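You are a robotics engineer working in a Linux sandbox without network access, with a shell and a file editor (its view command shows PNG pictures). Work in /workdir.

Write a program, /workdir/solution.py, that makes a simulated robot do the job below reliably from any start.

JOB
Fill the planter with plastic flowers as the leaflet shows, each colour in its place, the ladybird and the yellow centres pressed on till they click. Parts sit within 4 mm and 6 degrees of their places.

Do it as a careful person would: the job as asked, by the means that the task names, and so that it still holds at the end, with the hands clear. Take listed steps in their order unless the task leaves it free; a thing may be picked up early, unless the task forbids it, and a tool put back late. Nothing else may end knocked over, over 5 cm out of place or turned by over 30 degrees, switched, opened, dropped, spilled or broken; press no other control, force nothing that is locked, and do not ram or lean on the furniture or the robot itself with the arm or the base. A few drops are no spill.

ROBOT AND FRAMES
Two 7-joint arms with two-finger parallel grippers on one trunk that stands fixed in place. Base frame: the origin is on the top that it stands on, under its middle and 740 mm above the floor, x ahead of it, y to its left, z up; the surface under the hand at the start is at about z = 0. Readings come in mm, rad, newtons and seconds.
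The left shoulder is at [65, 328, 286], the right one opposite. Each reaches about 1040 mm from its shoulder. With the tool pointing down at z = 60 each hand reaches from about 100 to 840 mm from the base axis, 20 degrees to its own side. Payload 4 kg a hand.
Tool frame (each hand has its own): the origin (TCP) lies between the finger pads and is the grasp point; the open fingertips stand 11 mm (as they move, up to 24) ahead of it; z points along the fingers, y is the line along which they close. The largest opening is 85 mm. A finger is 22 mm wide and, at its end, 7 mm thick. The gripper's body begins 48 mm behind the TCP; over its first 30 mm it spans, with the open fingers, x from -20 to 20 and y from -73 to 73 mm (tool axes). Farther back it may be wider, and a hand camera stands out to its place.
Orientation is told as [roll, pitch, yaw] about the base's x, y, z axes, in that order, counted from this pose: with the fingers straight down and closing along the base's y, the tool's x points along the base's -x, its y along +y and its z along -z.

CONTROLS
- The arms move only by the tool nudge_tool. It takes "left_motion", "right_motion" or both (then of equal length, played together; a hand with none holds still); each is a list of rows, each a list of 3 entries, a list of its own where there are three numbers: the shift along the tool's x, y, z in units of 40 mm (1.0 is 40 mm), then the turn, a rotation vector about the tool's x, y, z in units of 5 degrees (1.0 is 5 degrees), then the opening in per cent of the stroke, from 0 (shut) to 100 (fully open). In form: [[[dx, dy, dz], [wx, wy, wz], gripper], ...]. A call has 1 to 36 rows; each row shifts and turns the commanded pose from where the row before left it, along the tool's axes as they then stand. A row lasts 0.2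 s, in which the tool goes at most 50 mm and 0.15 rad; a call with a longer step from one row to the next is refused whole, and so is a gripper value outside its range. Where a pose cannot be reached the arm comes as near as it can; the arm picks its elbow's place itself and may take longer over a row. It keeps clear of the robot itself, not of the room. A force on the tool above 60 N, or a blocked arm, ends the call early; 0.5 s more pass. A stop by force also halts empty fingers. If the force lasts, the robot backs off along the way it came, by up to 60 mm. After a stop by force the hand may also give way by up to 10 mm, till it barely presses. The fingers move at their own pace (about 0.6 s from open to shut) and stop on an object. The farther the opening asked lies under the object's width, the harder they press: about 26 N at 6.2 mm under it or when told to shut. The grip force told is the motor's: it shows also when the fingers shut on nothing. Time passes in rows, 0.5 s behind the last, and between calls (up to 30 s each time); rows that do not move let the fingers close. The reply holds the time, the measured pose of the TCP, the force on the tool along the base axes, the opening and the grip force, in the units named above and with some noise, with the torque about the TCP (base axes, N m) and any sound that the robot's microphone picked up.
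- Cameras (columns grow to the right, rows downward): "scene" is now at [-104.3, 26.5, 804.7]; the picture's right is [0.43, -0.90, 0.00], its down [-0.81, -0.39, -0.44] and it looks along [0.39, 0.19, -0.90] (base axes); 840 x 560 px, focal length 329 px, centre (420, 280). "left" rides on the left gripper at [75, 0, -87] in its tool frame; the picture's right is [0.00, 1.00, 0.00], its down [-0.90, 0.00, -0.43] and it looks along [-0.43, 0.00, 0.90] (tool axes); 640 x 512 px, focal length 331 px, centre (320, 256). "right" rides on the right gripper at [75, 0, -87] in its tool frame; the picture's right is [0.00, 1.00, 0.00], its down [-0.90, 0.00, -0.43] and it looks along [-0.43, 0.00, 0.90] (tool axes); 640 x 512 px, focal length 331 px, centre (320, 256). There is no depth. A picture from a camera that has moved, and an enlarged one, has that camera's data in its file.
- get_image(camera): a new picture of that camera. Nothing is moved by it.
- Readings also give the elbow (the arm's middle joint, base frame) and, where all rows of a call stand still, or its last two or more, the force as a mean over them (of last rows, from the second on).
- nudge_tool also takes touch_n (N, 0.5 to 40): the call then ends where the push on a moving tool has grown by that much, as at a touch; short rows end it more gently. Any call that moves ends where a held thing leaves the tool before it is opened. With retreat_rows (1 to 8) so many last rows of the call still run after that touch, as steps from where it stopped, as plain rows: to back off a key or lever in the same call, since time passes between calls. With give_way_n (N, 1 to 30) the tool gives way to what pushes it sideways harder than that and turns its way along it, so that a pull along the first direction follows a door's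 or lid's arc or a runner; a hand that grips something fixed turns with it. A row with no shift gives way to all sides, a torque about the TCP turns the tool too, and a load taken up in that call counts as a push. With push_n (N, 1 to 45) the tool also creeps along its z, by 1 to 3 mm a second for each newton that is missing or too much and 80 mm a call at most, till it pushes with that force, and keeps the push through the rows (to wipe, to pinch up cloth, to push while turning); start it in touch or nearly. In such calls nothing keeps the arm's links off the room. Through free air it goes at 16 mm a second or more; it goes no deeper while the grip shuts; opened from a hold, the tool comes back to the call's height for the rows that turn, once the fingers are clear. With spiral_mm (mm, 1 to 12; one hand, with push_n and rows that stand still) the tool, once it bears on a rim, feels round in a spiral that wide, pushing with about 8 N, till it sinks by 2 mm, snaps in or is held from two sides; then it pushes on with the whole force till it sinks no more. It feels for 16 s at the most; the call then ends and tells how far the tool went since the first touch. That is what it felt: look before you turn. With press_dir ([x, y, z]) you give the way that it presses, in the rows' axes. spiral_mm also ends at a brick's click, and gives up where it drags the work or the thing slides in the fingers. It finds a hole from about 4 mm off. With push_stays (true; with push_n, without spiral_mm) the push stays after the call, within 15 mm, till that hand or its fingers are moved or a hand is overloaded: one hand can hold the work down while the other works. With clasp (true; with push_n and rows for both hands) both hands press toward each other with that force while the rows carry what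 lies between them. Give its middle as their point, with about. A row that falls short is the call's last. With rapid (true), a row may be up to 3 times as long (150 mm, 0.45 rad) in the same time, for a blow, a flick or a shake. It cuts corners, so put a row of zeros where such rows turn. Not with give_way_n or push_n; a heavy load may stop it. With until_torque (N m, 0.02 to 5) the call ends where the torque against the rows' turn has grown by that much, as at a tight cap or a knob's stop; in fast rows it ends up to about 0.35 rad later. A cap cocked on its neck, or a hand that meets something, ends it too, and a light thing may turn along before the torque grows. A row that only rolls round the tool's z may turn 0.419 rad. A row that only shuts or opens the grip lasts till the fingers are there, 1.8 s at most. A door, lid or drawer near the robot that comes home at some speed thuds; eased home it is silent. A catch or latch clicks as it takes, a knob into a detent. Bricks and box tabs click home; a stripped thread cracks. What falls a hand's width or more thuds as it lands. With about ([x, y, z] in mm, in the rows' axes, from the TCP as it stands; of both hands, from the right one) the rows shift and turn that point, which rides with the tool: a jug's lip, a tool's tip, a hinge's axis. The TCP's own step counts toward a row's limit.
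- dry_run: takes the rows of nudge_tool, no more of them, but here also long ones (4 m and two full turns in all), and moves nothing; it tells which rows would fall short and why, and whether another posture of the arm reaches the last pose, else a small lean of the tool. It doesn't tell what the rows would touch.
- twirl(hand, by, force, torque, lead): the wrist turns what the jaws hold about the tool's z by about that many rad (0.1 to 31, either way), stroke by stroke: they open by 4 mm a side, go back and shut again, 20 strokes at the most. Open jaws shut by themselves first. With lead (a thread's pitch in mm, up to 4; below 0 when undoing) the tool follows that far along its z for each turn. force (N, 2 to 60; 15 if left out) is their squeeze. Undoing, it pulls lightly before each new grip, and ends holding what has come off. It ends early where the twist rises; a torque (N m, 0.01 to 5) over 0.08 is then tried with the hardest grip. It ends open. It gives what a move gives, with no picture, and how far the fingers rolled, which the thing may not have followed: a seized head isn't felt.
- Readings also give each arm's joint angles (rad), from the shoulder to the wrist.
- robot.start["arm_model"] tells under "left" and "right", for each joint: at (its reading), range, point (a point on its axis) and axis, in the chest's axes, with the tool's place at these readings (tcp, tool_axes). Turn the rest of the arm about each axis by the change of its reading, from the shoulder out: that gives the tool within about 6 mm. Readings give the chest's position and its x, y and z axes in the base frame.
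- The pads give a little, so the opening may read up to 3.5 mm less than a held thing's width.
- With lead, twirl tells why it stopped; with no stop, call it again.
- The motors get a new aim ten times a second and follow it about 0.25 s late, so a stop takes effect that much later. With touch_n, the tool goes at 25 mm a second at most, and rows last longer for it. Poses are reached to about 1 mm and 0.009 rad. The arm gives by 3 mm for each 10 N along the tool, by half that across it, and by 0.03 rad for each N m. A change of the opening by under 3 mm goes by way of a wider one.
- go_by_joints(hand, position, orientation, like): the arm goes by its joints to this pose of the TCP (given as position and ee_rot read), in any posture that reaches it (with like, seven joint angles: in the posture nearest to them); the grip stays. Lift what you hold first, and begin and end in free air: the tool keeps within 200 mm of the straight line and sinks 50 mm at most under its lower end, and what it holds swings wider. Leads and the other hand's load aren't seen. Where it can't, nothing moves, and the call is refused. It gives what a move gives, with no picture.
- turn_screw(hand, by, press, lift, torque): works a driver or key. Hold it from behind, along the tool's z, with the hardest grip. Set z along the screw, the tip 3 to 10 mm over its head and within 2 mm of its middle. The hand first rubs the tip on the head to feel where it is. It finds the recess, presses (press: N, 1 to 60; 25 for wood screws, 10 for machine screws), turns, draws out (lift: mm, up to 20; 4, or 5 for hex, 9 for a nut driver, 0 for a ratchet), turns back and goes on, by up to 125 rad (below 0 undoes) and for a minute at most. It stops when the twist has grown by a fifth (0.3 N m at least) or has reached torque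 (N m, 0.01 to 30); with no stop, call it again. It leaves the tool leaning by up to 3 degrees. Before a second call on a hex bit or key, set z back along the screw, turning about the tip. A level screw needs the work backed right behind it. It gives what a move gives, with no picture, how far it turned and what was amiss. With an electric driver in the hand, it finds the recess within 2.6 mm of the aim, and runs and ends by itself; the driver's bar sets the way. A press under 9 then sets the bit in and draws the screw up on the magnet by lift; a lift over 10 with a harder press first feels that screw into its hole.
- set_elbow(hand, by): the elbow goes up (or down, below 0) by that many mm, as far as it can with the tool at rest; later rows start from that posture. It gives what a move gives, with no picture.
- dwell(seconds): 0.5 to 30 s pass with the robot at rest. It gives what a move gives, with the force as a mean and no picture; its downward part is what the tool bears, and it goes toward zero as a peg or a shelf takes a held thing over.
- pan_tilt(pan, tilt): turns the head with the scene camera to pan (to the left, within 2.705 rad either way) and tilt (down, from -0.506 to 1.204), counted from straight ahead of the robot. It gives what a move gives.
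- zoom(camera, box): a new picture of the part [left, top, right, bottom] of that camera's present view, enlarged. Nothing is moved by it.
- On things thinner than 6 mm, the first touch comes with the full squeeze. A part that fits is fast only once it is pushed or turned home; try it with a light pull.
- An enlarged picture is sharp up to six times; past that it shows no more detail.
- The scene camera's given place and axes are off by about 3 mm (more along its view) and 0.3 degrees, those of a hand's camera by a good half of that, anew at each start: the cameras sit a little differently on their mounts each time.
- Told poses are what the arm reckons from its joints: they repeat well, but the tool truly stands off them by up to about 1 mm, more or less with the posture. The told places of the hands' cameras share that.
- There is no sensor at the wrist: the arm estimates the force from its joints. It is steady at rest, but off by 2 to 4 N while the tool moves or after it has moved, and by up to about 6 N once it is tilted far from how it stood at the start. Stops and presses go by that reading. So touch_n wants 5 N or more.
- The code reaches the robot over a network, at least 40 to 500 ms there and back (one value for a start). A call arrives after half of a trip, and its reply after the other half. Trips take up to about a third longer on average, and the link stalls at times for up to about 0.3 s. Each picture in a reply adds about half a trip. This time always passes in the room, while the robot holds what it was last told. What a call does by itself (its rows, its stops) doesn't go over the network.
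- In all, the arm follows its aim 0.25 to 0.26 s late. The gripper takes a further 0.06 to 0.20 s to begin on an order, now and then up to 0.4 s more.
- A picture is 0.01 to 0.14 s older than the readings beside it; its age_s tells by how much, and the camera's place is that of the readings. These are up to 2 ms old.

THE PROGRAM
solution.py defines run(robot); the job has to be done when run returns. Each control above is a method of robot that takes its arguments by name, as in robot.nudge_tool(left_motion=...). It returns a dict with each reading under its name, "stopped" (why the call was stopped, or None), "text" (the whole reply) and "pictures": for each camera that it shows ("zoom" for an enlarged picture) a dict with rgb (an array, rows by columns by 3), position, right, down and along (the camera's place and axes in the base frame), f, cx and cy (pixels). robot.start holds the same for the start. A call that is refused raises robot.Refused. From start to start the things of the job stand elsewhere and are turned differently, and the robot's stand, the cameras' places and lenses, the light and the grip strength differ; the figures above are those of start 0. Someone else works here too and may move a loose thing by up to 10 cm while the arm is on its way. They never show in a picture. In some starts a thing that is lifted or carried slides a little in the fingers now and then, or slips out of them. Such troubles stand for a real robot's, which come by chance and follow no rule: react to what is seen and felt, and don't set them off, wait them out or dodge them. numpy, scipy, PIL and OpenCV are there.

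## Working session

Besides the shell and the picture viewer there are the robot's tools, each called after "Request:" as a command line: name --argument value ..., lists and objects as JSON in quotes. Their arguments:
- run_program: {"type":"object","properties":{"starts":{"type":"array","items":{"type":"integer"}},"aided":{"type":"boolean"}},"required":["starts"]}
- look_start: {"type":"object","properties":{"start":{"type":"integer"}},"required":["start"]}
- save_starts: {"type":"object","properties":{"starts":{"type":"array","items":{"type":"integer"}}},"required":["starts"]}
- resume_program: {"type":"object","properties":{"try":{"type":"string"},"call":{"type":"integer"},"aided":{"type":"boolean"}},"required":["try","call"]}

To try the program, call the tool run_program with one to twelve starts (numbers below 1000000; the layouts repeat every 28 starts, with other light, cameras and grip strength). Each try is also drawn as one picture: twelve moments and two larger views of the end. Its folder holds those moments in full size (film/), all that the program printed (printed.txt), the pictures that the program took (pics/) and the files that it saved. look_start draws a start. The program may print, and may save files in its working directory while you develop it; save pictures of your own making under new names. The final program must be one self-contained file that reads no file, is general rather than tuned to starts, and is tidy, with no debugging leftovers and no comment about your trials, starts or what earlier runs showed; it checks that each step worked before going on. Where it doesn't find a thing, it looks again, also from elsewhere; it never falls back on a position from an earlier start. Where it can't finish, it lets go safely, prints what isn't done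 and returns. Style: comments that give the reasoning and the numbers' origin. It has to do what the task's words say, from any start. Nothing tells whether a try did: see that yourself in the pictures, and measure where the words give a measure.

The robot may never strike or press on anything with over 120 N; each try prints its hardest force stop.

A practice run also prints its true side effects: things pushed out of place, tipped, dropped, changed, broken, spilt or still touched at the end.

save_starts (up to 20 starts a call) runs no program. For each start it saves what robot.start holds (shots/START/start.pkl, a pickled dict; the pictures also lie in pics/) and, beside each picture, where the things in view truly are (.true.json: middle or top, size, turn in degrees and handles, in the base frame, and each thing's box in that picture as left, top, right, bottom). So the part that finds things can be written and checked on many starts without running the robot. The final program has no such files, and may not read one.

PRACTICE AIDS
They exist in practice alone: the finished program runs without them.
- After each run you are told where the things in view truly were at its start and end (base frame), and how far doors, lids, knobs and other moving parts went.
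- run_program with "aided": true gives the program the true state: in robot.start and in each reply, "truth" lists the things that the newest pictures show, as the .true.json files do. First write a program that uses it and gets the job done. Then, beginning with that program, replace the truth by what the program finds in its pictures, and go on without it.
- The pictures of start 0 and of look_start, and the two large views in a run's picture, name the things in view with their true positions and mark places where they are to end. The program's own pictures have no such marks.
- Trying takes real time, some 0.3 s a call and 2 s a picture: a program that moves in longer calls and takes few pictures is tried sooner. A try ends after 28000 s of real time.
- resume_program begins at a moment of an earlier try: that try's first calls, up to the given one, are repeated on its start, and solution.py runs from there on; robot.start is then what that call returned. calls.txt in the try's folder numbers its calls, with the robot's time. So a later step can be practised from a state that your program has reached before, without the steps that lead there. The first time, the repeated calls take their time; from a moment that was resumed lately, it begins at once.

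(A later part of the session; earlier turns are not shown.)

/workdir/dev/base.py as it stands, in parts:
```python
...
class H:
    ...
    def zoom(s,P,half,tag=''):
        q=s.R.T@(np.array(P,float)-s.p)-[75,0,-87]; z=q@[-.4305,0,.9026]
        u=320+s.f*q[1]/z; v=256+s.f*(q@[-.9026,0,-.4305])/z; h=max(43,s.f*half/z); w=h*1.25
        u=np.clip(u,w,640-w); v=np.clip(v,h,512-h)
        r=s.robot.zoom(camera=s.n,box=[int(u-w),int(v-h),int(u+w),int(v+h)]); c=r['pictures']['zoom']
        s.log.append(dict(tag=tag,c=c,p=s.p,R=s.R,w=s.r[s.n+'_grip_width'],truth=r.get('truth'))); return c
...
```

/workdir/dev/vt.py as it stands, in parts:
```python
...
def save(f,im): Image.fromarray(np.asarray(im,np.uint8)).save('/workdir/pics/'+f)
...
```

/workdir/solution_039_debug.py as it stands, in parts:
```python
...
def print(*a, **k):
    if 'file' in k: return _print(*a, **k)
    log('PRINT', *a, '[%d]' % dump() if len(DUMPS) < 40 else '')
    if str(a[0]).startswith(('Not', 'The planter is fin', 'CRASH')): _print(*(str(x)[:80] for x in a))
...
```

```bash
cd /workdir && sed -n 1990,2413p solution.py
```

```text
            height = max(-kind.bottom(held), 2 - carry(tool, hand)[:, 2].min())
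            tool[:3, 3] = -kind.middle(held) * [1, 1, 0] + UP * height
            # It ends upright, on its side or, from 100 degrees on, on its rounded top.
            quarters = (tilt + 0.07 > kind.tipping) + (tilt > 1.75 and kind not in STEMS)
            settling = quarters * math.pi / 2 - tilt
            axes = turn(settling * heading(bearing(held[:3, 2]) + math.pi / 2)) @ held[:3, :3]
            drop = height + kind.bottom(held) + (kind.height / 2 + 40 * quarters) * abs(settling)
            for (rank, place), yaw in itertools.product(enumerate(places), CLOCK):
                there = upright(place, yaw)
                cost = self.strain(arm, there @ tool, arm.width, self.maps, 70)
                options.append((cost + 0.4 * rank + 0.3 * drop + 4 * tilt + 30 * quarters,
                                there @ tool, there @ kind.resting(axes, np.zeros(3))))
        best, least = None, np.inf
        for cost, tool, rest in sorted(options, key=lambda option: option[0])[:40]:
            if cost + 2 + 6 * (kind is COLLAR) < least:
                cost += min(self.best_hold(Part(kind, arm.part.colour, rest))[1], HOPELESS)
                if cost < least:
                    best, least = (tool, rest), cost
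        if best is None:
            raise Setback("there is nowhere to set it down")
        return best


# ---------------------------------------------------------------- the job

PRESSES = (10, 14, 19, 25)  # N; the gentlest that snaps a cap on leaves it least strained
# A part that catches stands 7 mm high or more; the grip's height is known to about 3 mm.
HEIGHT_SLACK = 4.5
TURN_SLACK = math.radians(3.5)  # the job allows 6 degrees, and the pictures are good to one
PECKS = np.vstack([np.zeros(3), lathe([(0.9, 0)], sides=6)[[0, 3, 1, 4, 2, 5]],
                   lathe([(1.6, 0)], sides=8)])  # a lead-in takes a part from about 0.7 mm off
ATTEMPTS = 24


class Job:
    def __init__(self, robot):
        self.arms = [Arm(robot, "left"), Arm(robot, "right")]
        self.table = Table(self.arms)
        self.pilot = Pilot(self.arms, self.table)
        self.scout = Scout(robot, self.pilot)
        self.setbacks = Setback, robot.Refused, ValueError, cv2.error  # a fit may degenerate
        self.bound_for = self.first_grip = self.first_fit = self.first_width = None

    def planner(self, seat, part):
        return Planner(self.arms, self.table, seat, part)

    # ------------------------------------------------------------ picking up

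    def approach(self, seat, part):
        """Looks at the part and at what is round it from above. The hand that is to take it
        looks, unless that has failed."""
        hold, _ = self.planner(seat, part).best_hold(part)
        arms = sorted(self.arms, key=lambda a: (not hold or a is not hold.arm,
                                                norm(a.shoulder - part.middle())))
        arm = arms[part.unseen % 2]
        if hold and arm is hold.arm:
            yaw = yaw_of(hold.tool) + math.pi
        else:
            yaw = bearing(arm.shoulder - part.middle())
        part.unseen += 1  # until it has worked
        if part.fallen:
            self.scout.examine(arm, part)
        self.pilot.hover(arm, carry(part.pose, part.kind.handles[0].mean(axis=0)), yaw, UP * 150)
        part.unseen -= 1
        if is_upright(part.pose):
            self.scout.sight(arm, part, 14)
        self.scout.scan(arm, self.scout.look(arm))

    def shove(self, seat, part):
        """Slides a part out of a tight place with the shut fingers."""
        arm, tool, shift, on_top = self.planner(seat, part).best_shove(part)
        arm.set_opening(0)
        self.pilot.travel(arm, shifted(tool, UP * 25))
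        arm.slide(shifted(tool, UP * -4 * on_top), 1.5, touch_n=TOUCH)
        if on_top:
            arm.slide(shifted(arm.aim, shift), 4.0, push_n=TOUCH, press_dir=(-tool[2, :3]).tolist())
        else:
            arm.slide(shifted(arm.aim, shift), 4.0, touch_n=TOUCH)
        part.pose, part.fallen, part.failed = shifted(part.pose, shift), True, []
        arm.aim = pose_of(arm.pose[:3, 3], tool[:3, :3])
        arm.move(shifted(arm.aim, UP * 40), 10.0)

    def grasp(self, seat, part):
        """Takes hold of the part where it is. Returns the arm."""
        hold, cost = self.planner(seat, part).best_hold(part)
        if cost > HOPELESS:
            part.cornered += 1
            if not seat.filled:
                self.shove(seat, part)
            raise Setback("the fingers could not get at it")
        arm, tool, width, way_out = hold
        part.failed.append(hold)
        grip = inverse(tool) @ part.pose
        fingers = carry(tool, hand_points(round(width + GAP)))[:, 2].min()
        hover = way_out + UP * (carry(part.pose, part.kind.corners)[:, 2].max() - fingers + 18)
        arm.set_opening(width + GAP)
        self.pilot.travel(arm, shifted(tool, hover))
        if way_out.any():
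            arm.move(shifted(tool, way_out + UP * 2), 10.0)
        elif is_upright(part.pose) and not seat.filled:
            self.scout.sight(arm, part, 8)
            tool = part.pose @ inverse(grip)
            arm.move(shifted(tool, hover))
        self.bound_for = seat
        try:
            self.close_on(part, arm, tool, width)
        finally:
            if way_out.any():
                arm.move(shifted(tool, way_out + UP * 4), 5.0)
        return arm

    def close_on(self, part, arm, tool, width):
        """Slides the open fingers round the part, shuts them and notes how they hold it."""
        kind = part.kind
        if not arm.slide(tool, 5.0, touch_n=TOUCH) and norm((arm.pose - tool)[:3, 3]) > 2.5:
            raise Setback("the fingers met something")
        arm.set_opening(0)
        if abs(arm.width + 1 - width) > 4.5:
            arm.set_opening(width + GAP)
            part.fallen = True
            raise Setback("the fingers did not get hold of it")
        part.failed.pop()
        if part in self.table.parts:
            self.table.parts.remove(part)
        arm.part, arm.grip = part, inverse(arm.pose) @ part.pose
        arm.grip[1, 3] = (inverse(tool) @ part.pose)[1, 3]  # the closing fingers centre it
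        self.first_grip, self.first_fit, self.first_width = arm.grip, arm.grip, arm.width
        if kind not in STEMS:
            # The closing fingers may turn it, but they do not lift or tip it.
            self.first_fit, _ = self.fit_in_hand(arm)
            spin = yaw_of(inverse(arm.grip) @ self.first_fit) if is_upright(part.pose) else 0.0
            arm.grip = self.first_grip = arm.grip @ upright([0, 0, 0], spin)
            arm.grip[1, 3] = self.first_fit[1, 3]

    def fit_in_hand(self, arm):
        """The held part's pose in the tool's frame, as the hand camera shows it."""
        kind, colour = arm.part.kind, arm.part.colour
        view = self.scout.look(arm, carry(arm.pose @ self.first_grip, kind.corners), 10)
        guess = view.tool @ self.first_grip
        closing, axis = view.tool[:3, 1], guess[:3, 2]
        axes = np.column_stack([np.cross(closing, axis), closing, axis])
        doubt = [0.3, 0.5, 4, 0.01, 0.06, 0] if kind in STEMS else [1, 0.5, 2, 0.01, 0.03, 0.15]
        held_at = np.clip(carry(inverse(self.first_grip), UP * 15)[2], 0, kind.height)
        fits = []
        for spin in (0, 0.25, -0.25, 0.5, -0.5) if kind.folds > 1 else [0]:
            fits.append(refine([view], kind, colour, guess @ upright([0, 0, 0], spin), doubt,
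                               reach=6.0, axes=axes, pivot=UP * held_at))
            if fits[-1][1] > 0.9:
                break
        pose, share = max(fits, key=lambda result: result[1])
        if kind is LADYBIRD:
            pose, _ = face_ladybird(view, pose)
        return inverse(view.tool) @ pose, share

    def check_hold(self, arm):
        """Follows the part if it slides in the fingers; returns how far it has since the last
        check. Only the change from the first picture counts, so errors of the model cancel."""
        if arm.has_dropped():
            raise Setback("it slipped out of the fingers")
        kind = arm.part.kind
        seen, share = self.fit_in_hand(arm)
        if share < kind.trust or abs(arm.width - self.first_width) > 3.5:
            arm.part.fallen = True
            raise Setback("it is no longer between the pads")
        before, arm.grip = arm.grip, seen @ inverse(self.first_fit) @ self.first_grip
        slid = np.linalg.norm(carry(arm.grip, kind.corners) - carry(before, kind.corners), axis=1)
        change = inverse(self.first_grip) @ arm.grip
        # A turn about its own axis leaves it held as well as before.
        if kind not in STEMS and norm(change[:3, 3]) + 20 * tilt_of(change) > 6:
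            arm.part.fallen = True
            raise Setback("it has slid too far in the fingers")
        return slid.max()

    # ------------------------------------------------------------ setting down

    def release(self, arm):
        part, arm.part = arm.part, None
        part.pose = arm.pose @ arm.grip
        arm.set_opening(arm.width + GAP)
        return part

    def unload(self, arm):
        """Sets down what the hand holds, or looks for it if it has slipped out."""
        seat = self.bound_for
        if arm.part and arm.stopped:
            arm.rest(3)  # lets emptied fingers close
        if arm.has_dropped():
            part = self.release(arm)
            if apart(part.pose, self.table.planter @ seat.place) < 4:
                seat.filled = True  # most likely, and it is inspected next
                return
            self.scout.lose(part)
            self.pilot.hover(arm, part.middle() * [1, 1, 0], yaw_of(arm.pose) + math.pi, UP * 300)
            self.scout.scan(arm, self.scout.look(arm))
        elif arm.part:
            tool, rest = self.planner(seat, arm.part).best_rest(arm)
            self.pilot.travel(arm, shifted(tool, UP * 20))
            arm.slide(shifted(tool, UP * -0.5), 2.5, touch_n=TOUCH)
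            part = self.release(arm)
            part.fallen |= not is_upright(part.pose)
            part.pose = rest
            self.table.enter(part)
            arm.move(shifted(arm.aim, UP * 60), 10.0)

    # ------------------------------------------------------------ fitting

    def sight_seat(self, arm, seat):
        """Where the hole, the peg or the stem's tip is, seen past the part in the hand."""
        planter = self.table.planter
        entry = carry(planter @ seat.place, UP * seat.depth)
        view = self.scout.look(arm, entry, 20)
        view.hide(seat.kind.pieces, view.tool @ arm.grip)
        if seat.kind in STEMS:
            place = spot_dark(view, HOLE, carry(planter, HOLES[seat.hole]), 9)
        elif seat.kind is LADYBIRD:
            place = spot_dark(view, PEG, carry(planter, PEG_AT), 9)
        else:
            # A stem leans by up to a degree in its hole, so only its top tells where to aim.
            stem = seat.stem
            above = stem.height - (6 if seat.kind is CENTRE else 26)
            pose, _ = locate(view, view.colour("greenish"), stem.pieces,
                             upright(entry - UP * stem.height), 9, grain=0.8, above=above)
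            pose, share = refine([view], stem, "green", pose, [2, 2, 0, 0, 0, 0], reach=1.5,
                                 above=max(above, stem.height - 12), spacing=0.4)
            place = pose[:3, 3] if share > TRUST else None
        if place is None:
            raise Setback("its seat cannot be made out")
        return np.array([*place[:2], entry[2] - seat.depth])

    def put(self, arm, seat):
        """Carries the part to its seat, aims it by sight and pushes it home. Returns False,
        still holding it, if it cannot be seated as it is held."""
        for _ in range(4):
            planner, planter = self.planner(seat, arm.part), self.table.planter
            cost, yaw = planner.at_seat(arm, arm.grip, arm.width)
            if cost == np.inf:
                return False
            tool = planner.viewpoint(arm, arm.grip, yaw)
            above = shifted(tool, UP * max(OVER_FLOWERS - seat.kind.bottom(tool @ arm.grip), 0))
            seat.failed.append(Hold(arm, tool, arm.width))
            if not self.pilot.route(arm, above, self.table.heights()):
                continue
            self.pilot.travel(arm, above)
            slid = self.check_hold(arm)
            self.scout.track_planter(arm)
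            moved = np.abs(carry(planter, HOLES) - carry(self.table.planter, HOLES)).max()
            if slid < 4 and moved < 10:
                break
            seat.failed.pop()
        else:
            return False
        arm.move(tool)
        offset = self.sight_seat(arm, seat) - (self.table.planter @ seat.place)[:3, 3]
        for _ in range(3):
            home = shifted(planner.seated_tool(arm.grip, yaw), offset)
            if apart(home, arm.pose) > 10:  # across first, then down between the flowers
                arm.move(shifted(home, UP * (arm.aim[2, 3] - home[2, 3])))
            arm.settle(shifted(home, UP * (seat.depth + 6)), arm.grip[:3, 3])
            if self.check_hold(arm) < 1.0:
                break
        self.push_home(arm, seat, home)
        seat.failed.pop()
        return True

    def push_home(self, arm, seat, home):
        """Lowers the tool to this pose, feeling for the way in, and lets go there."""
        def short():
            return arm.pose[2, 3] - home[2, 3]

        def lower():
            arm.slide(shifted(arm.aim, UP * (home[2, 3] - 1 - arm.aim[2, 3])), 2.5, touch_n=TOUCH)
            return short() < HEIGHT_SLACK or snapped() or arm.has_dropped()

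        def press(force, **options):
            arm.rest(4, push_n=force, press_dir=(-arm.pose[2, :3]).tolist(), **options)
            arm.aim = pose_of(arm.pose[:3, 3], arm.aim[:3, :3])

        def snapped():
            return arm.sounds.rfind("snap") > arm.sounds.rfind("pop")

        arm.sounds = "snap" * seat.home
        # Friction holds a part that lands on a lead-in or on a stem's shoulder, and a loose stem
        # follows any rubbing on it. So the part is lifted off and tried a little to one side.
        for aside in PECKS:
            if lower():
                break
            arm.aim = pose_of(arm.pose[:3, 3], arm.aim[:3, :3])
            arm.slide(shifted(home, aside + UP * (short() + 4)), 2.0)
        else:
            press(8, spiral_mm=4)
            if not lower():
                arm.move(shifted(arm.aim, UP * (seat.depth + 25 - short())), 5.0)
                seat.filled = seat.home = False
                raise Setback("it would not go in")
        for force in PRESSES if seat.kind in SNAPS else ():
            if not snapped() and not arm.has_dropped():
                press(force)
        self.release(arm)
        seat.filled, seat.home = True, seat.kind not in SNAPS or snapped()
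        arm.move(shifted(arm.aim, UP * {COLLAR: 20, TALL: 70, SHORT: 70}.get(seat.kind, 45)), 10.0)

    def inspect(self, arm, seat):
        """Measures the seated part from where the hand is, and returns it."""
        table = self.table
        kind, goal = seat.kind, table.planter @ seat.place
        view = self.scout.look(arm, carry(goal, kind.corners), 14)
        if kind in (COLLAR, HEAD):
            view.hide([lathe([(4.5, kind.height), (4.5, seat.depth)])], goal)
        for other in table.seats:
            if other.filled and other.place[2, 3] >= seat.place[2, 3] + kind.height:
                view.hidden |= view.cover(other.kind.pieces, table.planter @ other.place, 2)
        pose, trust = spot(view, kind, seat.colour, goal, 9)
        if trust < kind.trust:
            seat.unseen += 1
            if seat.unseen % 3 == 0:  # it has been sought from both sides
                later = table.seats[table.seats.index(seat) + 1:]
                if any(other.filled and other.hole == seat.hole for other in later):
                    seat.attempts = ATTEMPTS  # it cannot have left, so it is only hidden
                else:
                    seat.filled = seat.home = False
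                    self.scout.lose(Part(kind, seat.colour, goal))
            raise Setback("it is not to be seen in its seat")
        twist = wrap(yaw_of(pose) - yaw_of(goal), 2 * math.pi / kind.folds) if kind.folds else 0.0
        seat.unseen, seat.checked = 0, seat.home and abs(twist) < TURN_SLACK
        return Part(kind, seat.colour, pose)

    def correct(self, seat, part):
        """Grips the part again in its seat, turns it true and pushes it home."""
        arm = self.grasp(seat, part)
        planner = self.planner(seat, part)
        tools = [planner.seated_tool(arm.grip, yaw) for yaw in seat.kind.alike()]
        tool = min(tools, key=lambda pose: norm(pose[:3, :3] - arm.pose[:3, :3]))
        if seat.kind.folds:
            arm.slide(shifted(tool, (arm.pose @ arm.grip - tool @ arm.grip)[:3, 3]))
        self.push_home(arm, seat, shifted(arm.aim, UP * (tool[2, 3] - arm.aim[2, 3])))
        return arm

    # ------------------------------------------------------------ the whole job

    def attempt(self, seat):
        """One go at the seat, from whatever state the last one left."""
        for arm in self.arms:
            self.unload(arm)
        if seat.filled:
            top = carry(self.table.planter @ seat.place, UP * seat.kind.height)
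            arm = min(self.arms, key=lambda a: (not a.calibrated,
                                                norm(a.shoulder - top) + 250 * a.parked))
            yaw = yaw_of(self.table.planter) + math.pi * (seat.looks + 0.5)
            seat.looks += 1
            self.pilot.hover(arm, top, yaw, UP * 120, aside=70 * (seat.kind is COLLAR))
            self.scout.track_planter(arm)
        else:
            part = self.scout.find(seat)
            self.approach(seat, part)
            arm = self.grasp(seat, part)
            arm.move(shifted(arm.aim, UP * (55 if part.kind in STEMS else 30)), 12.0)
            if not ((is_upright(part.pose) or part.kind in STEMS) and self.put(arm, seat)):
                return  # the next attempt sets it down where it can be gripped better
        part = self.inspect(arm, seat)
        if not seat.checked:
            self.inspect(self.correct(seat, part), seat)

    def prepare(self):
        """Finds the kit and calibrates the hand cameras. Returns whether the work can begin."""
        for retry in range(4):
            try:
                if not any(arm.parked for arm in self.arms):
                    self.pilot.draw_in()
                    self.scout.map_table()
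                    self.pilot.park_both()
                self.scout.survey()
                for arm in self.arms:
                    if not arm.calibrated:
                        self.scout.calibrate_hand(arm, retry)
                self.scout.calibrate_scene()
                break
            except self.setbacks as setback:
                print(f"Getting ready: {setback}.")
                self.arms.reverse()  # one arm's trouble must not hold up the other
        return self.table.planter is not None and any(arm.calibrated for arm in self.arms)

    def work_through(self):
        """Always works on the first seat that is not known to be right. It stops at one that
        stays empty, since the later steps build on the earlier ones."""
        while True:
            seat = next((seat for seat in self.table.seats
                         if not seat.checked and (seat.attempts < ATTEMPTS or not seat.home)), None)
            if seat is None or seat.attempts >= ATTEMPTS:
                return
            seat.attempts += 1
            try:
                self.attempt(seat)
            except self.setbacks as setback:
                print(f"The {seat}: {setback}.")

    def doubt_turns(self):
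        """Collars and heads sit loose on their stems, so a knock may have turned them."""
        for seat in self.table.seats:
            if seat.kind.folds:
                seat.checked = False

    def finish(self):
        """Sets down anything still held, takes the hands clear and tells what is left."""
        for arm, _ in itertools.product(self.arms, range(3)):
            try:
                self.unload(arm)
                self.pilot.park(arm)
            except self.setbacks as setback:
                print(f"Clearing the {arm.name} hand: {setback}.")
        left = [str(seat) for seat in self.table.seats if not seat.checked]
        if left or not self.table.seats:
            print("Not done:", ", ".join(left) or "the whole kit")
        else:
            print("The planter is finished.")


def run(robot):
    job = Job(robot)
    if job.prepare():
        job.work_through()
        if all(seat.home for seat in job.table.seats):
            job.doubt_turns()
            job.work_through()
    job.finish()
```

```bash
cd /workdir && python - <<'E'
from PIL import Image, ImageDraw
import glob,os
T=Image.new('RGB',(4*480,3*384))
for i,s in enumerate(range(56,68)):
    fs=[f for f in glob.glob(f'runs/042_start{s}/pics/*.png') if 'left' in f or 'right' in f]
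    fs.sort(key=lambda f:int(os.path.basename(f).split('_')[0]))
    im=Image.open(fs[-4]).convert('RGB').resize((480,384),Image.LANCZOS)
    ImageDraw.Draw(im).text((4,4),str(s),fill=(255,255,0))
    T.paste(im,((i%4)*480,(i//4)*384))
T.save('pics/ends_042.png')
E
```

```text
(no output)
```

View /workdir/pics/ends_042.png

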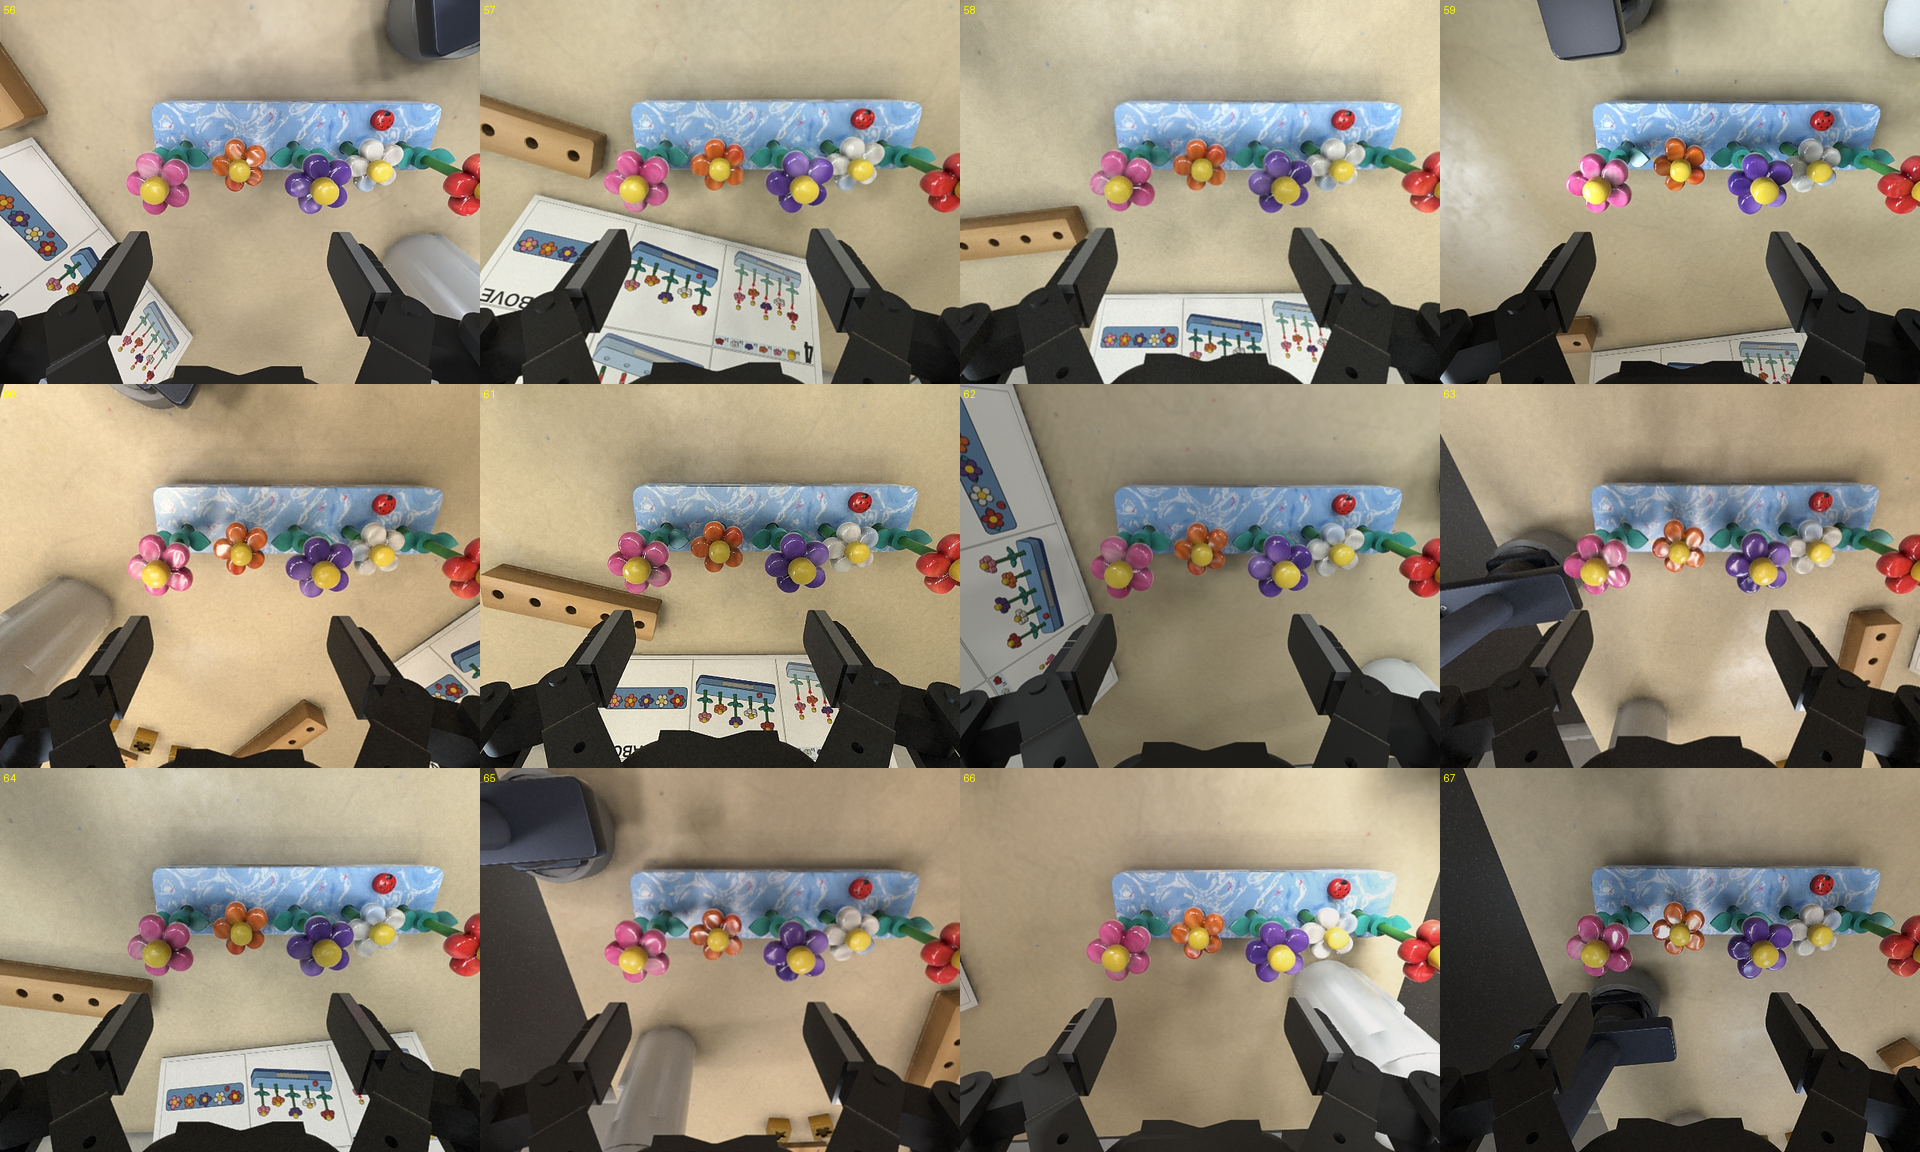

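```bash
cd /workdir && python - <<'E'
from PIL import Image, ImageDraw
import glob,os
T=Image.new('RGB',(4*400,3*220))
for i,s in enumerate(range(56,68)):
    fs=[f for f in glob.glob(f'runs/042_start{s}/pics/*.png') if 'left' in f or 'right' in f]
    fs.sort(key=lambda f:int(os.path.basename(f).split('_')[0]))
    im=Image.open(fs[-8]).convert('RGB').crop((0,80,640,432)).resize((400,220),Image.LANCZOS)
    ImageDraw.Draw(im).text((4,4),str(s),fill=(255,255,0))
    T.paste(im,((i%4)*400,(i//4)*220))
T.save('pics/ends_042b.png')
D={56:(-23,[49,-167,-23,-169,48],[-23,157,157]),57:(-69,[-68,147,147,-70,147],[111,-68,-68]),58:(-90,[126,126,-164,-90,54],[-90,-90,91]),
59:(-97,[-97,-169,-25,-169,-97],[83,-97,83]),60:(-143,[73,1,-143,73,1],[-142,-142,-143]),61:(-90,[127,-90,54,-90,-164],[90,90,-90]),
62:(-8,[-7,64,-81,-153,64],[-8,-7,-8]),63:(171,[171,-118,-46,-45,172],[-9,-9,171]),64:(-93,[-166,-20,-93,122,51],[-93,87,87]),
65:(176,[-112,104,-39,176,104],[-4,176,-4]),66:(-3,[68,-4,68,-149,-148],[177,177,-4]),67:(173,[29,173,-116,-43,-43],[174,-7,174])}
for s,(p,h,c) in D.items():
    print(s,max(abs((x-p+36)%72-36) for x in h),max(abs((x-p+90)%180-90) for x in c))
E
head -5 runs/042_start66/calls.txt; ls runs/042_start66/pics | wc -l
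```

```text
56 2 0
57 1 1
58 2 1
59 0 0
60 0 1
61 2 0
62 1 1
63 1 0
64 1 0
65 1 0
66 2 1
67 1 1
1 2.2 s nudge_tool
2 3.8 s nudge_tool
3 4.9 s pan_tilt
4 5.0 s get_image
5 7.0 s pan_tilt
642
```

View /workdir/pics/ends_042b.png

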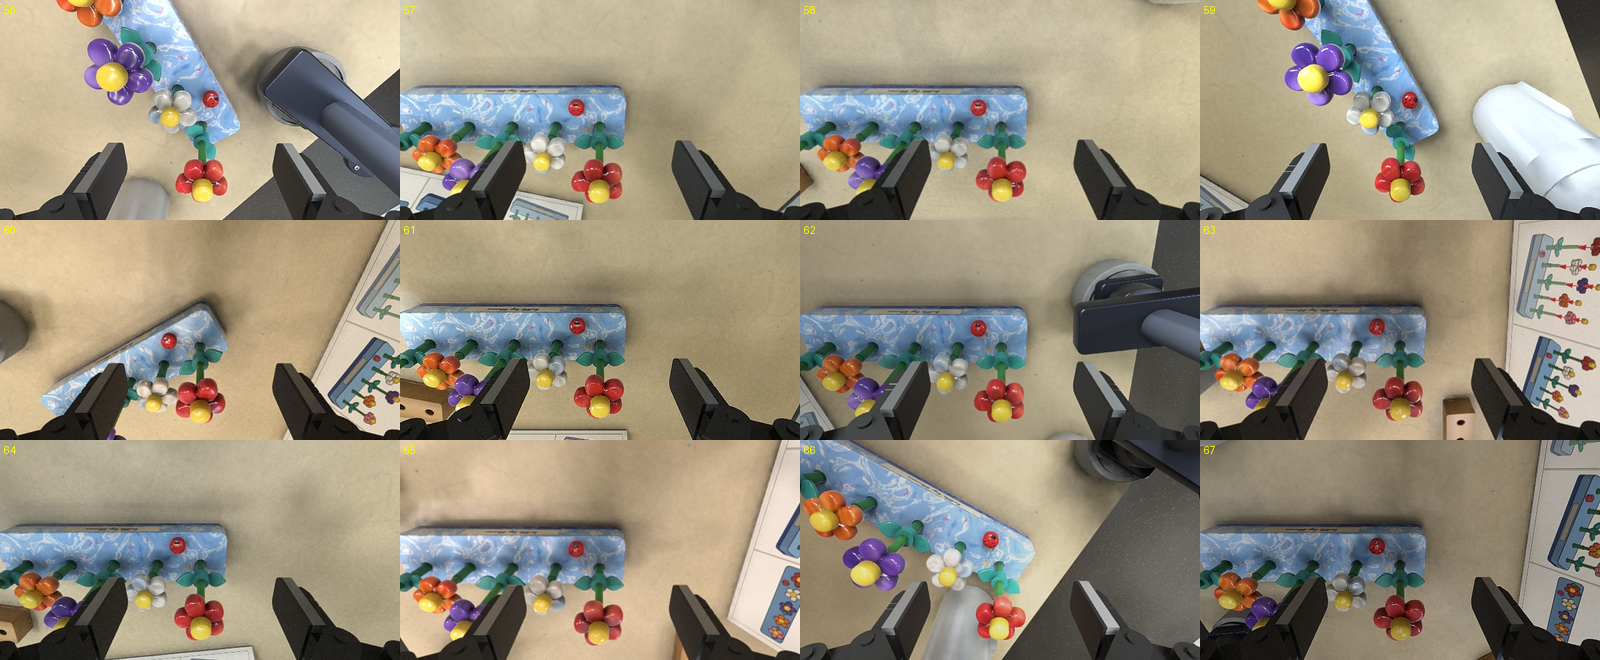

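```bash
cd /workdir && python - <<'E'
import itertools
for s in (58,66):
    L=[l.split() for l in open(f'runs/042_start{s}/calls.txt')]
    for k,g in itertools.groupby(L,key=lambda l:l[3]):
        g=list(g)
        if k=='nudge_tool' and len(g)>9: print(s,g[0][0],g[0][1],len(g))
E
grep -n "COLLAR\b" src/b_parts.py | head; sed -n 1,200p src/b_parts.py | grep -n -A8 "^TALL\|^COLLAR\|def stem"
```

```text
58 339 457.6 33
66 351 542.1 35
66 426 660.0 34
66 540 851.7 33
66 721 1189.5 21
66 779 1296.7 19
65:COLLAR = Kind("leaf collar", [lathe([(10, 0), (10, 14)]), LEAF, LEAF * [-1, 1, 1]],
72:STEMS, SNAPS, ON_STEMS = (TALL, SHORT), (CENTRE, LADYBIRD), (COLLAR, HEAD, CENTRE)
126:            self.depth = {COLLAR: TALL.height - STEM_STEP, HEAD: STEM_TIP, CENTRE: SNAP_DEPTH}[kind]
140:    seats += [Seat(COLLAR, "teal", hole) for hole in (0, 2, 4)]
46:def stem_pieces(length):
47-    return [lathe([(5, 0), (6, 1), (6, STEM_STEP)]),
48-            lathe([(4.5, STEM_STEP), (4.5, length - STEM_TIP)]),
49-            lathe([(3, length - STEM_TIP), (3, length - 1.3), (1.7, length)])]
50-
51-
52-STEM_STEP, STEM_TIP = 58.0, 20.0  # length of the thick foot and of the thin tip
53-DOME = [(1, 0), (1, 8.5), (0.95, 10), (0.85, 11), (0.63, 12), (0.15, 13)]
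54-LEAF = np.array([[x, side * half, 1.8 + 0.27 * x + face]
--
63:TALL = Kind("tall stem", stem_pieces(144), handles=[(4.5, 101), (4.5, 76), (6, 42), (6, 14)])
64-SHORT = Kind("short stem", stem_pieces(104), handles=[(4.5, 76), (6, 42), (6, 14)])
65:COLLAR = Kind("leaf collar", [lathe([(10, 0), (10, 14)]), LEAF, LEAF * [-1, 1, 1]],
66-              folds=2, spins=(0, 180))
67-HEAD = Kind("head", [PETAL @ turn(UP * k * 0.4 * math.pi) for k in range(5)],
68-            folds=5, spins=range(18, 360, 36))
69-CENTRE = Kind("centre", [lathe([(9 * r, z) for r, z in DOME])])
70-LADYBIRD = Kind("ladybird", [lathe([(10.4 * r, z) for r, z in DOME])], folds=1,
71-                spins=[side + off for side in (0, 180) for off in range(-45, 46, 15)])
72-STEMS, SNAPS, ON_STEMS = (TALL, SHORT), (CENTRE, LADYBIRD), (COLLAR, HEAD, CENTRE)
73-HEAD_COLOURS = ("red", "white", "purple", "orange", "pink")
```

```bash
cd /workdir && sed -n 340,395p runs/042_start66/calls.txt | tr '\n' ';'; echo; ls runs/042_start66/pics/*.png | sed 's/.*\///' | sort -n | awk -F_ '$1>355 && $1<440' | tr '\n' ' '; echo; grep -n -B45 -A3 "would not go in" runs/041_start1025/log.txt | cut -c1-170 | head -70
```

```text
340 531.2 s go_by_joints;341 532.4 s go_by_joints;342 534.0 s go_by_joints;343 534.7 s nudge_tool;344 534.8 s zoom;345 535.1 s get_image;346 536.5 s nudge_tool;347 536.5 s zoom;348 537.8 s nudge_tool;349 538.7 s nudge_tool;350 538.8 s zoom;351 542.1 s nudge_tool;352 543.3 s nudge_tool;353 544.9 s nudge_tool;354 546.0 s nudge_tool;355 547.6 s nudge_tool;356 548.8 s nudge_tool;357 550.4 s nudge_tool;358 551.5 s nudge_tool;359 553.2 s nudge_tool;360 554.3 s nudge_tool;361 555.9 s nudge_tool;362 557.1 s nudge_tool;363 558.5 s nudge_tool;364 559.7 s nudge_tool;365 561.2 s nudge_tool;366 562.4 s nudge_tool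;367 564.0 s nudge_tool;368 565.1 s nudge_tool;369 566.8 s nudge_tool;370 568.0 s nudge_tool;371 569.5 s nudge_tool;372 570.7 s nudge_tool;373 572.4 s nudge_tool;374 573.5 s nudge_tool;375 575.2 s nudge_tool;376 576.4 s nudge_tool;377 578.0 s nudge_tool;378 579.2 s nudge_tool;379 580.7 s nudge_tool;380 581.9 s nudge_tool;381 599.3 s nudge_tool;382 600.6 s nudge_tool;383 603.2 s nudge_tool;384 603.9 s nudge_tool;385 607.6 s nudge_tool;386 608.8 s go_by_joints;387 611.7 s go_by_joints;388 613.2 s go_by_joints;389 615.8 s nudge_tool;390 618.2 s nudge_tool;391 619.2 s nudge_tool;392 621.0 s nudge_tool;393 622.7 s nudge_tool;394 624.5 s go_by_joints;395 625.9 s go_by_joints;
356_zoom.png 361_zoom.png 362_right.png 363_zoom.png 368_zoom.png 372_zoom.png 383_zoom.png 384_right.png 386_zoom.png 389_zoom.png 439_zoom.png 
467-  . l 680.1 attempt>put>push_home [198.5, 545.8, 168.9] [0.0, 0.241, 0.452] F [0.1, -1.4, -0.7] w 20.4 25.3 q3 0.084  
468-  . l 681.7 put>push_home>lower [198.8, 545.4, 165.1] [0.0, 0.241, 0.452] F [1.0, -2.3, 2.4] w 20.4 24.8 q3 0.087 stopped in row 4 (left hand): the force on the tool 
469-lowered: short 63.9  touch [-0.2 -0.3]
470-  . l 683.1 attempt>put>push_home [197.8, 545.0, 168.7] [0.0, 0.241, 0.452] F [0.6, 0.8, 0.9] w 20.4 25.0 q3 0.089  
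471-  . l 684.8 put>push_home>lower [198.2, 545.4, 164.9] [0.0, 0.241, 0.452] F [1.2, -0.3, 1.7] w 20.4 24.7 q3 0.091 stopped in row 4 (left hand): the force on the tool 
472-lowered: short 63.7  touch [ 0.3 -0.1]
473-  . l 686.1 attempt>put>push_home [198.0, 546.5, 169.1] [0.0, 0.241, 0.452] F [1.5, -1.0, -1.9] w 20.4 24.8 q3 0.094  
474-  . l 687.8 put>push_home>lower [198.2, 546.6, 164.9] [0.0, 0.241, 0.452] F [0.8, -1.6, 2.5] w 20.4 24.2 q3 0.096 stopped in row 4 (left hand): the force on the tool 
475-lowered: short 63.7  touch [-0.2  1. ]
476-  . l 689.1 attempt>put>push_home [198.1, 545.1, 169.0] [0.0, 0.241, 0.452] F [2.7, -1.1, 0.1] w 20.4 25.2 q3 0.096  
477-  . l 690.9 put>push_home>lower [198.4, 545.3, 165.0] [0.0, 0.241, 0.452] F [2.4, -2.0, 2.3] w 20.4 24.8 q3 0.099 stopped in row 4 (left hand): the force on the tool 
478-lowered: short 63.8  touch [ 0.2 -0.2]
479-  . l 692.2 attempt>put>push_home [197.2, 545.4, 168.9] [0.0, 0.241, 0.452] F [1.0, -2.5, -1.2] w 20.4 24.5 q3 0.101  
480-  . l 693.9 put>push_home>lower [197.8, 545.9, 164.9] [0.0, 0.241, 0.452] F [-0.4, -1.9, 2.4] w 20.4 24.5 q3 0.103 stopped in row 4 (left hand): the force on the tool
481-lowered: short 63.7  touch [0.4 0.6]
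482-  . l 695.3 attempt>put>push_home [198.7, 544.7, 168.9] [0.0, 0.241, 0.452] F [0.6, -0.8, 0.1] w 20.4 24.9 q3 0.103  
483-  . l 697.0 put>push_home>lower [198.8, 545.3, 165.0] [0.0, 0.241, 0.452] F [1.6, -1.7, 2.5] w 20.4 24.9 q3 0.106 stopped in row 4 (left hand): the force on the tool 
484-lowered: short 63.8  touch [-0.2 -0.4]
485-  . l 698.4 attempt>put>push_home [200.4, 544.6, 168.9] [0.0, 0.241, 0.452] F [-1.1, -1.6, -0.5] w 20.4 24.9 q3 0.105  
486-  . l 700.0 put>push_home>lower [199.8, 544.7, 164.9] [0.0, 0.241, 0.452] F [2.1, -2.1, 1.9] w 20.4 24.5 q3 0.108 stopped in row 4 (left hand): the force on the tool 
487-lowered: short 63.7  touch [-0.8 -1.4]
488-  . l 701.3 attempt>put>push_home [198.8, 546.6, 168.1] [0.0, 0.241, 0.454] F [0.1, -1.9, -0.2] w 20.4 24.6 q3 0.112  
489-  . l 703.0 put>push_home>lower [199.4, 547.2, 165.0] [0.0, 0.241, 0.452] F [0.1, -1.8, 1.4] w 20.4 24.7 q3 0.113 stopped in row 4 (left hand): the force on the tool 
490-lowered: short 63.8  touch [-1.5  1. ]
491-  . l 704.4 attempt>put>push_home [198.4, 546.6, 168.8] [0.0, 0.241, 0.452] F [0.7, -2.1, 0.8] w 20.4 24.9 q3 0.115  
492-  . l 705.9 put>push_home>lower [198.7, 547.1, 165.0] [0.0, 0.241, 0.452] F [1.1, -1.1, 2.5] w 20.4 24.7 q3 0.117 stopped in row 4 (left hand): the force on the tool 
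493-lowered: short 63.8  touch [-0.9  1.2]
494-  . l 707.4 attempt>put>push_home [197.5, 546.3, 168.8] [0.0, 0.241, 0.452] F [2.6, -1.8, 0.2] w 20.4 25.0 q3 0.119  
495-  . l 708.9 put>push_home>lower [197.6, 546.6, 164.8] [0.0, 0.241, 0.452] F [1.1, 0.0, 1.9] w 20.4 25.2 q3 0.12 stopped in row 4 (left hand): the force on the tool ch
496-lowered: short 63.6  touch [0.3 1.3]
497-  . l 710.3 attempt>put>push_home [196.3, 545.4, 169.0] [0.0, 0.241, 0.452] F [1.3, 0.4, 0.0] w 20.4 25.1 q3 0.122  
498-  . l 712.0 put>push_home>lower [196.3, 545.8, 165.0] [0.0, 0.241, 0.452] F [1.2, -1.5, 3.1] w 20.4 24.3 q3 0.126 stopped in row 4 (left hand): the force on the tool 
499-lowered: short 63.8  touch [1.8 1.1]
500-  . l 713.4 attempt>put>push_home [197.3, 543.5, 169.0] [0.0, 0.241, 0.452] F [0.9, -1.9, -0.3] w 20.4 25.1 q3 0.124  
501-  . l 715.0 put>push_home>lower [197.6, 544.1, 165.3] [0.0, 0.241, 0.452] F [0.5, -0.8, 3.4] w 20.4 24.5 q3 0.127 stopped in row 4 (left hand): the force on the tool 
502-lowered: short 64.1  touch [ 1.4 -1. ]
503-  . l 716.3 attempt>put>push_home [198.3, 543.9, 169.0] [0.0, 0.241, 0.452] F [-0.9, 0.3, -0.4] w 20.4 24.5 q3 0.127  
504-  . l 717.9 put>push_home>lower [198.7, 544.5, 165.1] [0.0, 0.241, 0.452] F [0.4, -1.1, 1.1] w 20.4 24.7 q3 0.129 stopped in row 4 (left hand): the force on the tool 
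505-lowered: short 63.9  touch [ 0.2 -1.1]
506-  . l 719.3 attempt>put>push_home [198.6, 543.2, 169.2] [0.0, 0.241, 0.452] F [1.8, -3.2, -0.2] w 20.4 24.7 q3 0.129  
507-  . l 736.9 put>push_home>press>rest [200.0, 544.4, 164.6] [0.007, 0.24, 0.438] F [0.7, -1.4, 11.0] w 20.4 24.7 q3 0.161  
508-pressed 8 {'spiral_mm': 4} short 63.4 
509-  . l 738.3 put>push_home>lower [199.7, 544.0, 164.6] [0.004, 0.241, 0.448] F [0.9, 0.8, 0.7] w 20.4 24.9 q3 0.166 stopped in row 3 (left hand): the force on the tool
510-lowered: short 63.4  touch [-0.4 -2. ]
511-  . l 741.1 put>push_home>move [199.6, 542.9, 211.5] [0.004, 0.241, 0.448] F [-1.4, 0.1, -1.2] w 20.4 25.0 q3 0.175  
512:PRINT The teal leaf collar of flower 3: it would not go in. [2]
513-===== teal leaf collar of flower 3 2 cpu 89 real 774
514-SET DOWN [259.99 451.98   0.02] yaw -29.8 tilt 0.0 [134.  14.]
515-  . l 744.4 attempt>unload>travel>follow>swing [199.5, 542.8, 211.3] [0.004, -0.003, 0.548] F [-0.9, -0.7, -0.5] w 20.4 25.2 q3 0.215  
```

```bash
cd /workdir && python - <<'E'
from PIL import Image, ImageDraw
import glob,os
def near(run,n):
    fs=glob.glob(f'runs/{run}/pics/*zoom.png'); fs.sort(key=lambda f:int(os.path.basename(f).split('_')[0]))
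    return fs
fs=near('042_start66',0)
nums=[int(os.path.basename(f).split('_')[0]) for f in fs]
gaps=[i for i in range(len(nums)-1) if nums[i+1]-nums[i]>25]
print([(nums[i],nums[i+1]) for i in gaps])
sel=[]
for i in gaps[:4]:
    if nums[i]>300: sel+= [fs[i-4],fs[i-1],fs[i]]
T=Image.new('RGB',(3*520,((len(sel)+2)//3)*420))
for i,f in enumerate(sel):
    im=Image.open(f).convert('RGB'); im.thumbnail((520,420))
    ImageDraw.Draw(im).text((4,4),os.path.basename(f),fill=(255,255,0))
    T.paste(im,((i%3)*520,(i//3)*420))
T.save('pics/collar66.png')
E
sed -n 435,467p runs/041_start1025/log.txt | cut -c1-190
```

```text
[(389, 439), (467, 516), (586, 639)]
choose left [51. 15.] cost 7.1 [0. 0. 0.]
  . l 640.4 attempt>grasp>set_opening>rest [104.5, 765.5, 157.7] [0.002, -0.003, -0.939] F [-0.5, 0.2, -0.4] w 29.6 0.1 q3 0.045  
  . l 642.0 attempt>grasp>travel>follow>swing [111.1, 756.2, 157.5] [0.002, -0.004, -0.79] F [1.5, 0.1, 2.8] w 29.6 0.0 q3 0.049  
  . l 644.1 attempt>grasp>travel>follow>swing [111.1, 756.1, 157.5] [0.002, 0.262, -0.937] F [-0.7, -1.3, 0.6] w 29.6 0.1 q3 0.058  
  . l 645.7 grasp>travel>move [110.9, 756.1, 57.6] [0.0, 0.262, -0.937] F [0.6, -2.5, 1.5] w 29.6 0.0 q3 0.159  
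#101 sight leaf collar [103.72 766.41   0.13] yaw -53.8 tilt 0.0 share 0.99
  . l 647.4 attempt>grasp>move [111.0, 756.2, 57.8] [0.002, 0.262, -0.937] F [-0.2, -2.1, 1.1] w 29.6 0.1 q3 0.161  
  . l 649.5 attempt>grasp>close_on [111.0, 756.2, 28.5] [0.002, 0.262, -0.937] F [-0.6, -0.8, 1.4] w 29.6 0.0 q3 0.195  
  . l 650.6 grasp>close_on>set_opening>rest [111.0, 756.2, 28.8] [0.002, 0.262, -0.937] F [-0.4, -1.6, 1.2] w 20.4 25.1 q3 0.195  
grip [ 4.69  0.   30.94] 20.4
#102 hold leaf collar [102.88 766.88  -0.4 ] yaw -53.0 tilt 0.5 share 0.94
  . l 652.6 work_through>attempt>move [111.1, 755.7, 58.7] [0.002, 0.262, -0.939] F [-0.1, 0.8, -0.3] w 20.4 25.1 q3 0.14  
  . l 655.1 travel>follow>move [110.2, 754.7, 211.3] [0.002, 0.262, -0.937] F [-0.6, -2.1, -0.3] w 20.4 24.7 q3 0.056  
  . l 657.0 attempt>put>travel>follow>swing [110.7, 755.7, 210.1] [0.0, 0.0, -0.791] F [-0.1, -1.2, -0.3] w 20.4 24.5 q3 0.033  
  . l 663.2 attempt>put>travel>follow>swing [250.5, 526.9, 210.6] [-0.004, 0.002, 0.363] F [-0.7, -0.7, 1.6] w 20.4 25.1 q3 0.002  
  . l 664.9 attempt>put>travel>follow>swing [251.0, 526.9, 211.0] [0.0, 0.265, 0.448] F [1.4, -3.0, 0.1] w 20.4 24.8 q3 0.0  
  . l 666.0 put>travel>move [250.9, 527.0, 210.9] [0.0, 0.262, 0.447] F [0.3, -1.7, 1.2] w 20.4 24.6 q3 0.0  
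#103 hold leaf collar [237.22 520.65 179.84] yaw 26.0 tilt 1.6 share 1.00
   in hand [-0.48  0.07 -2.28] yaw -0.3 tilt 1.0 slid 2.9 share 1.00 20.4
#104 planter  [183.48 548.35   0.  ] yaw -153.6 tilt 0.0 share 0.97
   flowers 0.49 n 159
  . l 668.8 attempt>put>move [250.9, 527.0, 210.8] [0.0, 0.262, 0.447] F [0.7, -1.8, 0.7] w 20.4 24.3 q3 0.0  
#105 tip tall stem [187.16 540.39  12.  ] yaw 0.0 tilt 0.0 share 1.00
  . l 670.5 attempt>put>move [197.9, 545.3, 210.2] [0.0, 0.246, 0.454] F [1.0, -4.1, -0.4] w 20.4 24.7 q3 0.068  
  . l 671.7 put>settle>move [198.4, 545.4, 193.5] [0.0, 0.241, 0.452] F [0.6, 0.2, 2.4] w 20.4 24.5 q3 0.072  
#106 hold leaf collar [185.74 539.1  162.25] yaw 26.1 tilt 0.4 share 0.98
   in hand [-0.62  0.13 -2.04] yaw -0.6 tilt 0.9 slid 0.3 share 0.98 20.4
  . l 675.7 put>push_home>lower [198.1, 545.3, 165.3] [0.0, 0.241, 0.452] F [0.2, -0.7, 2.7] w 20.4 24.7 q3 0.08 stopped in row 13 (left hand): the force on the tool changed by as much as wa
lowered: short 64.1  touch [ 0.4 -0.1]
  . l 677.1 attempt>put>push_home [198.4, 545.6, 168.9] [0.0, 0.241, 0.452] F [1.1, -0.7, 0.3] w 20.4 24.3 q3 0.08  
  . l 678.8 put>push_home>lower [199.3, 546.1, 165.1] [0.0, 0.241, 0.452] F [0.8, -0.8, 1.0] w 20.4 24.4 q3 0.084 stopped in row 4 (left hand): the force on the tool changed by as much as wa
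lowered: short 63.9  touch [-1.   0.1]
  . l 680.1 attempt>put>push_home [198.5, 545.8, 168.9] [0.0, 0.241, 0.452] F [0.1, -1.4, -0.7] w 20.4 25.3 q3 0.084  
```

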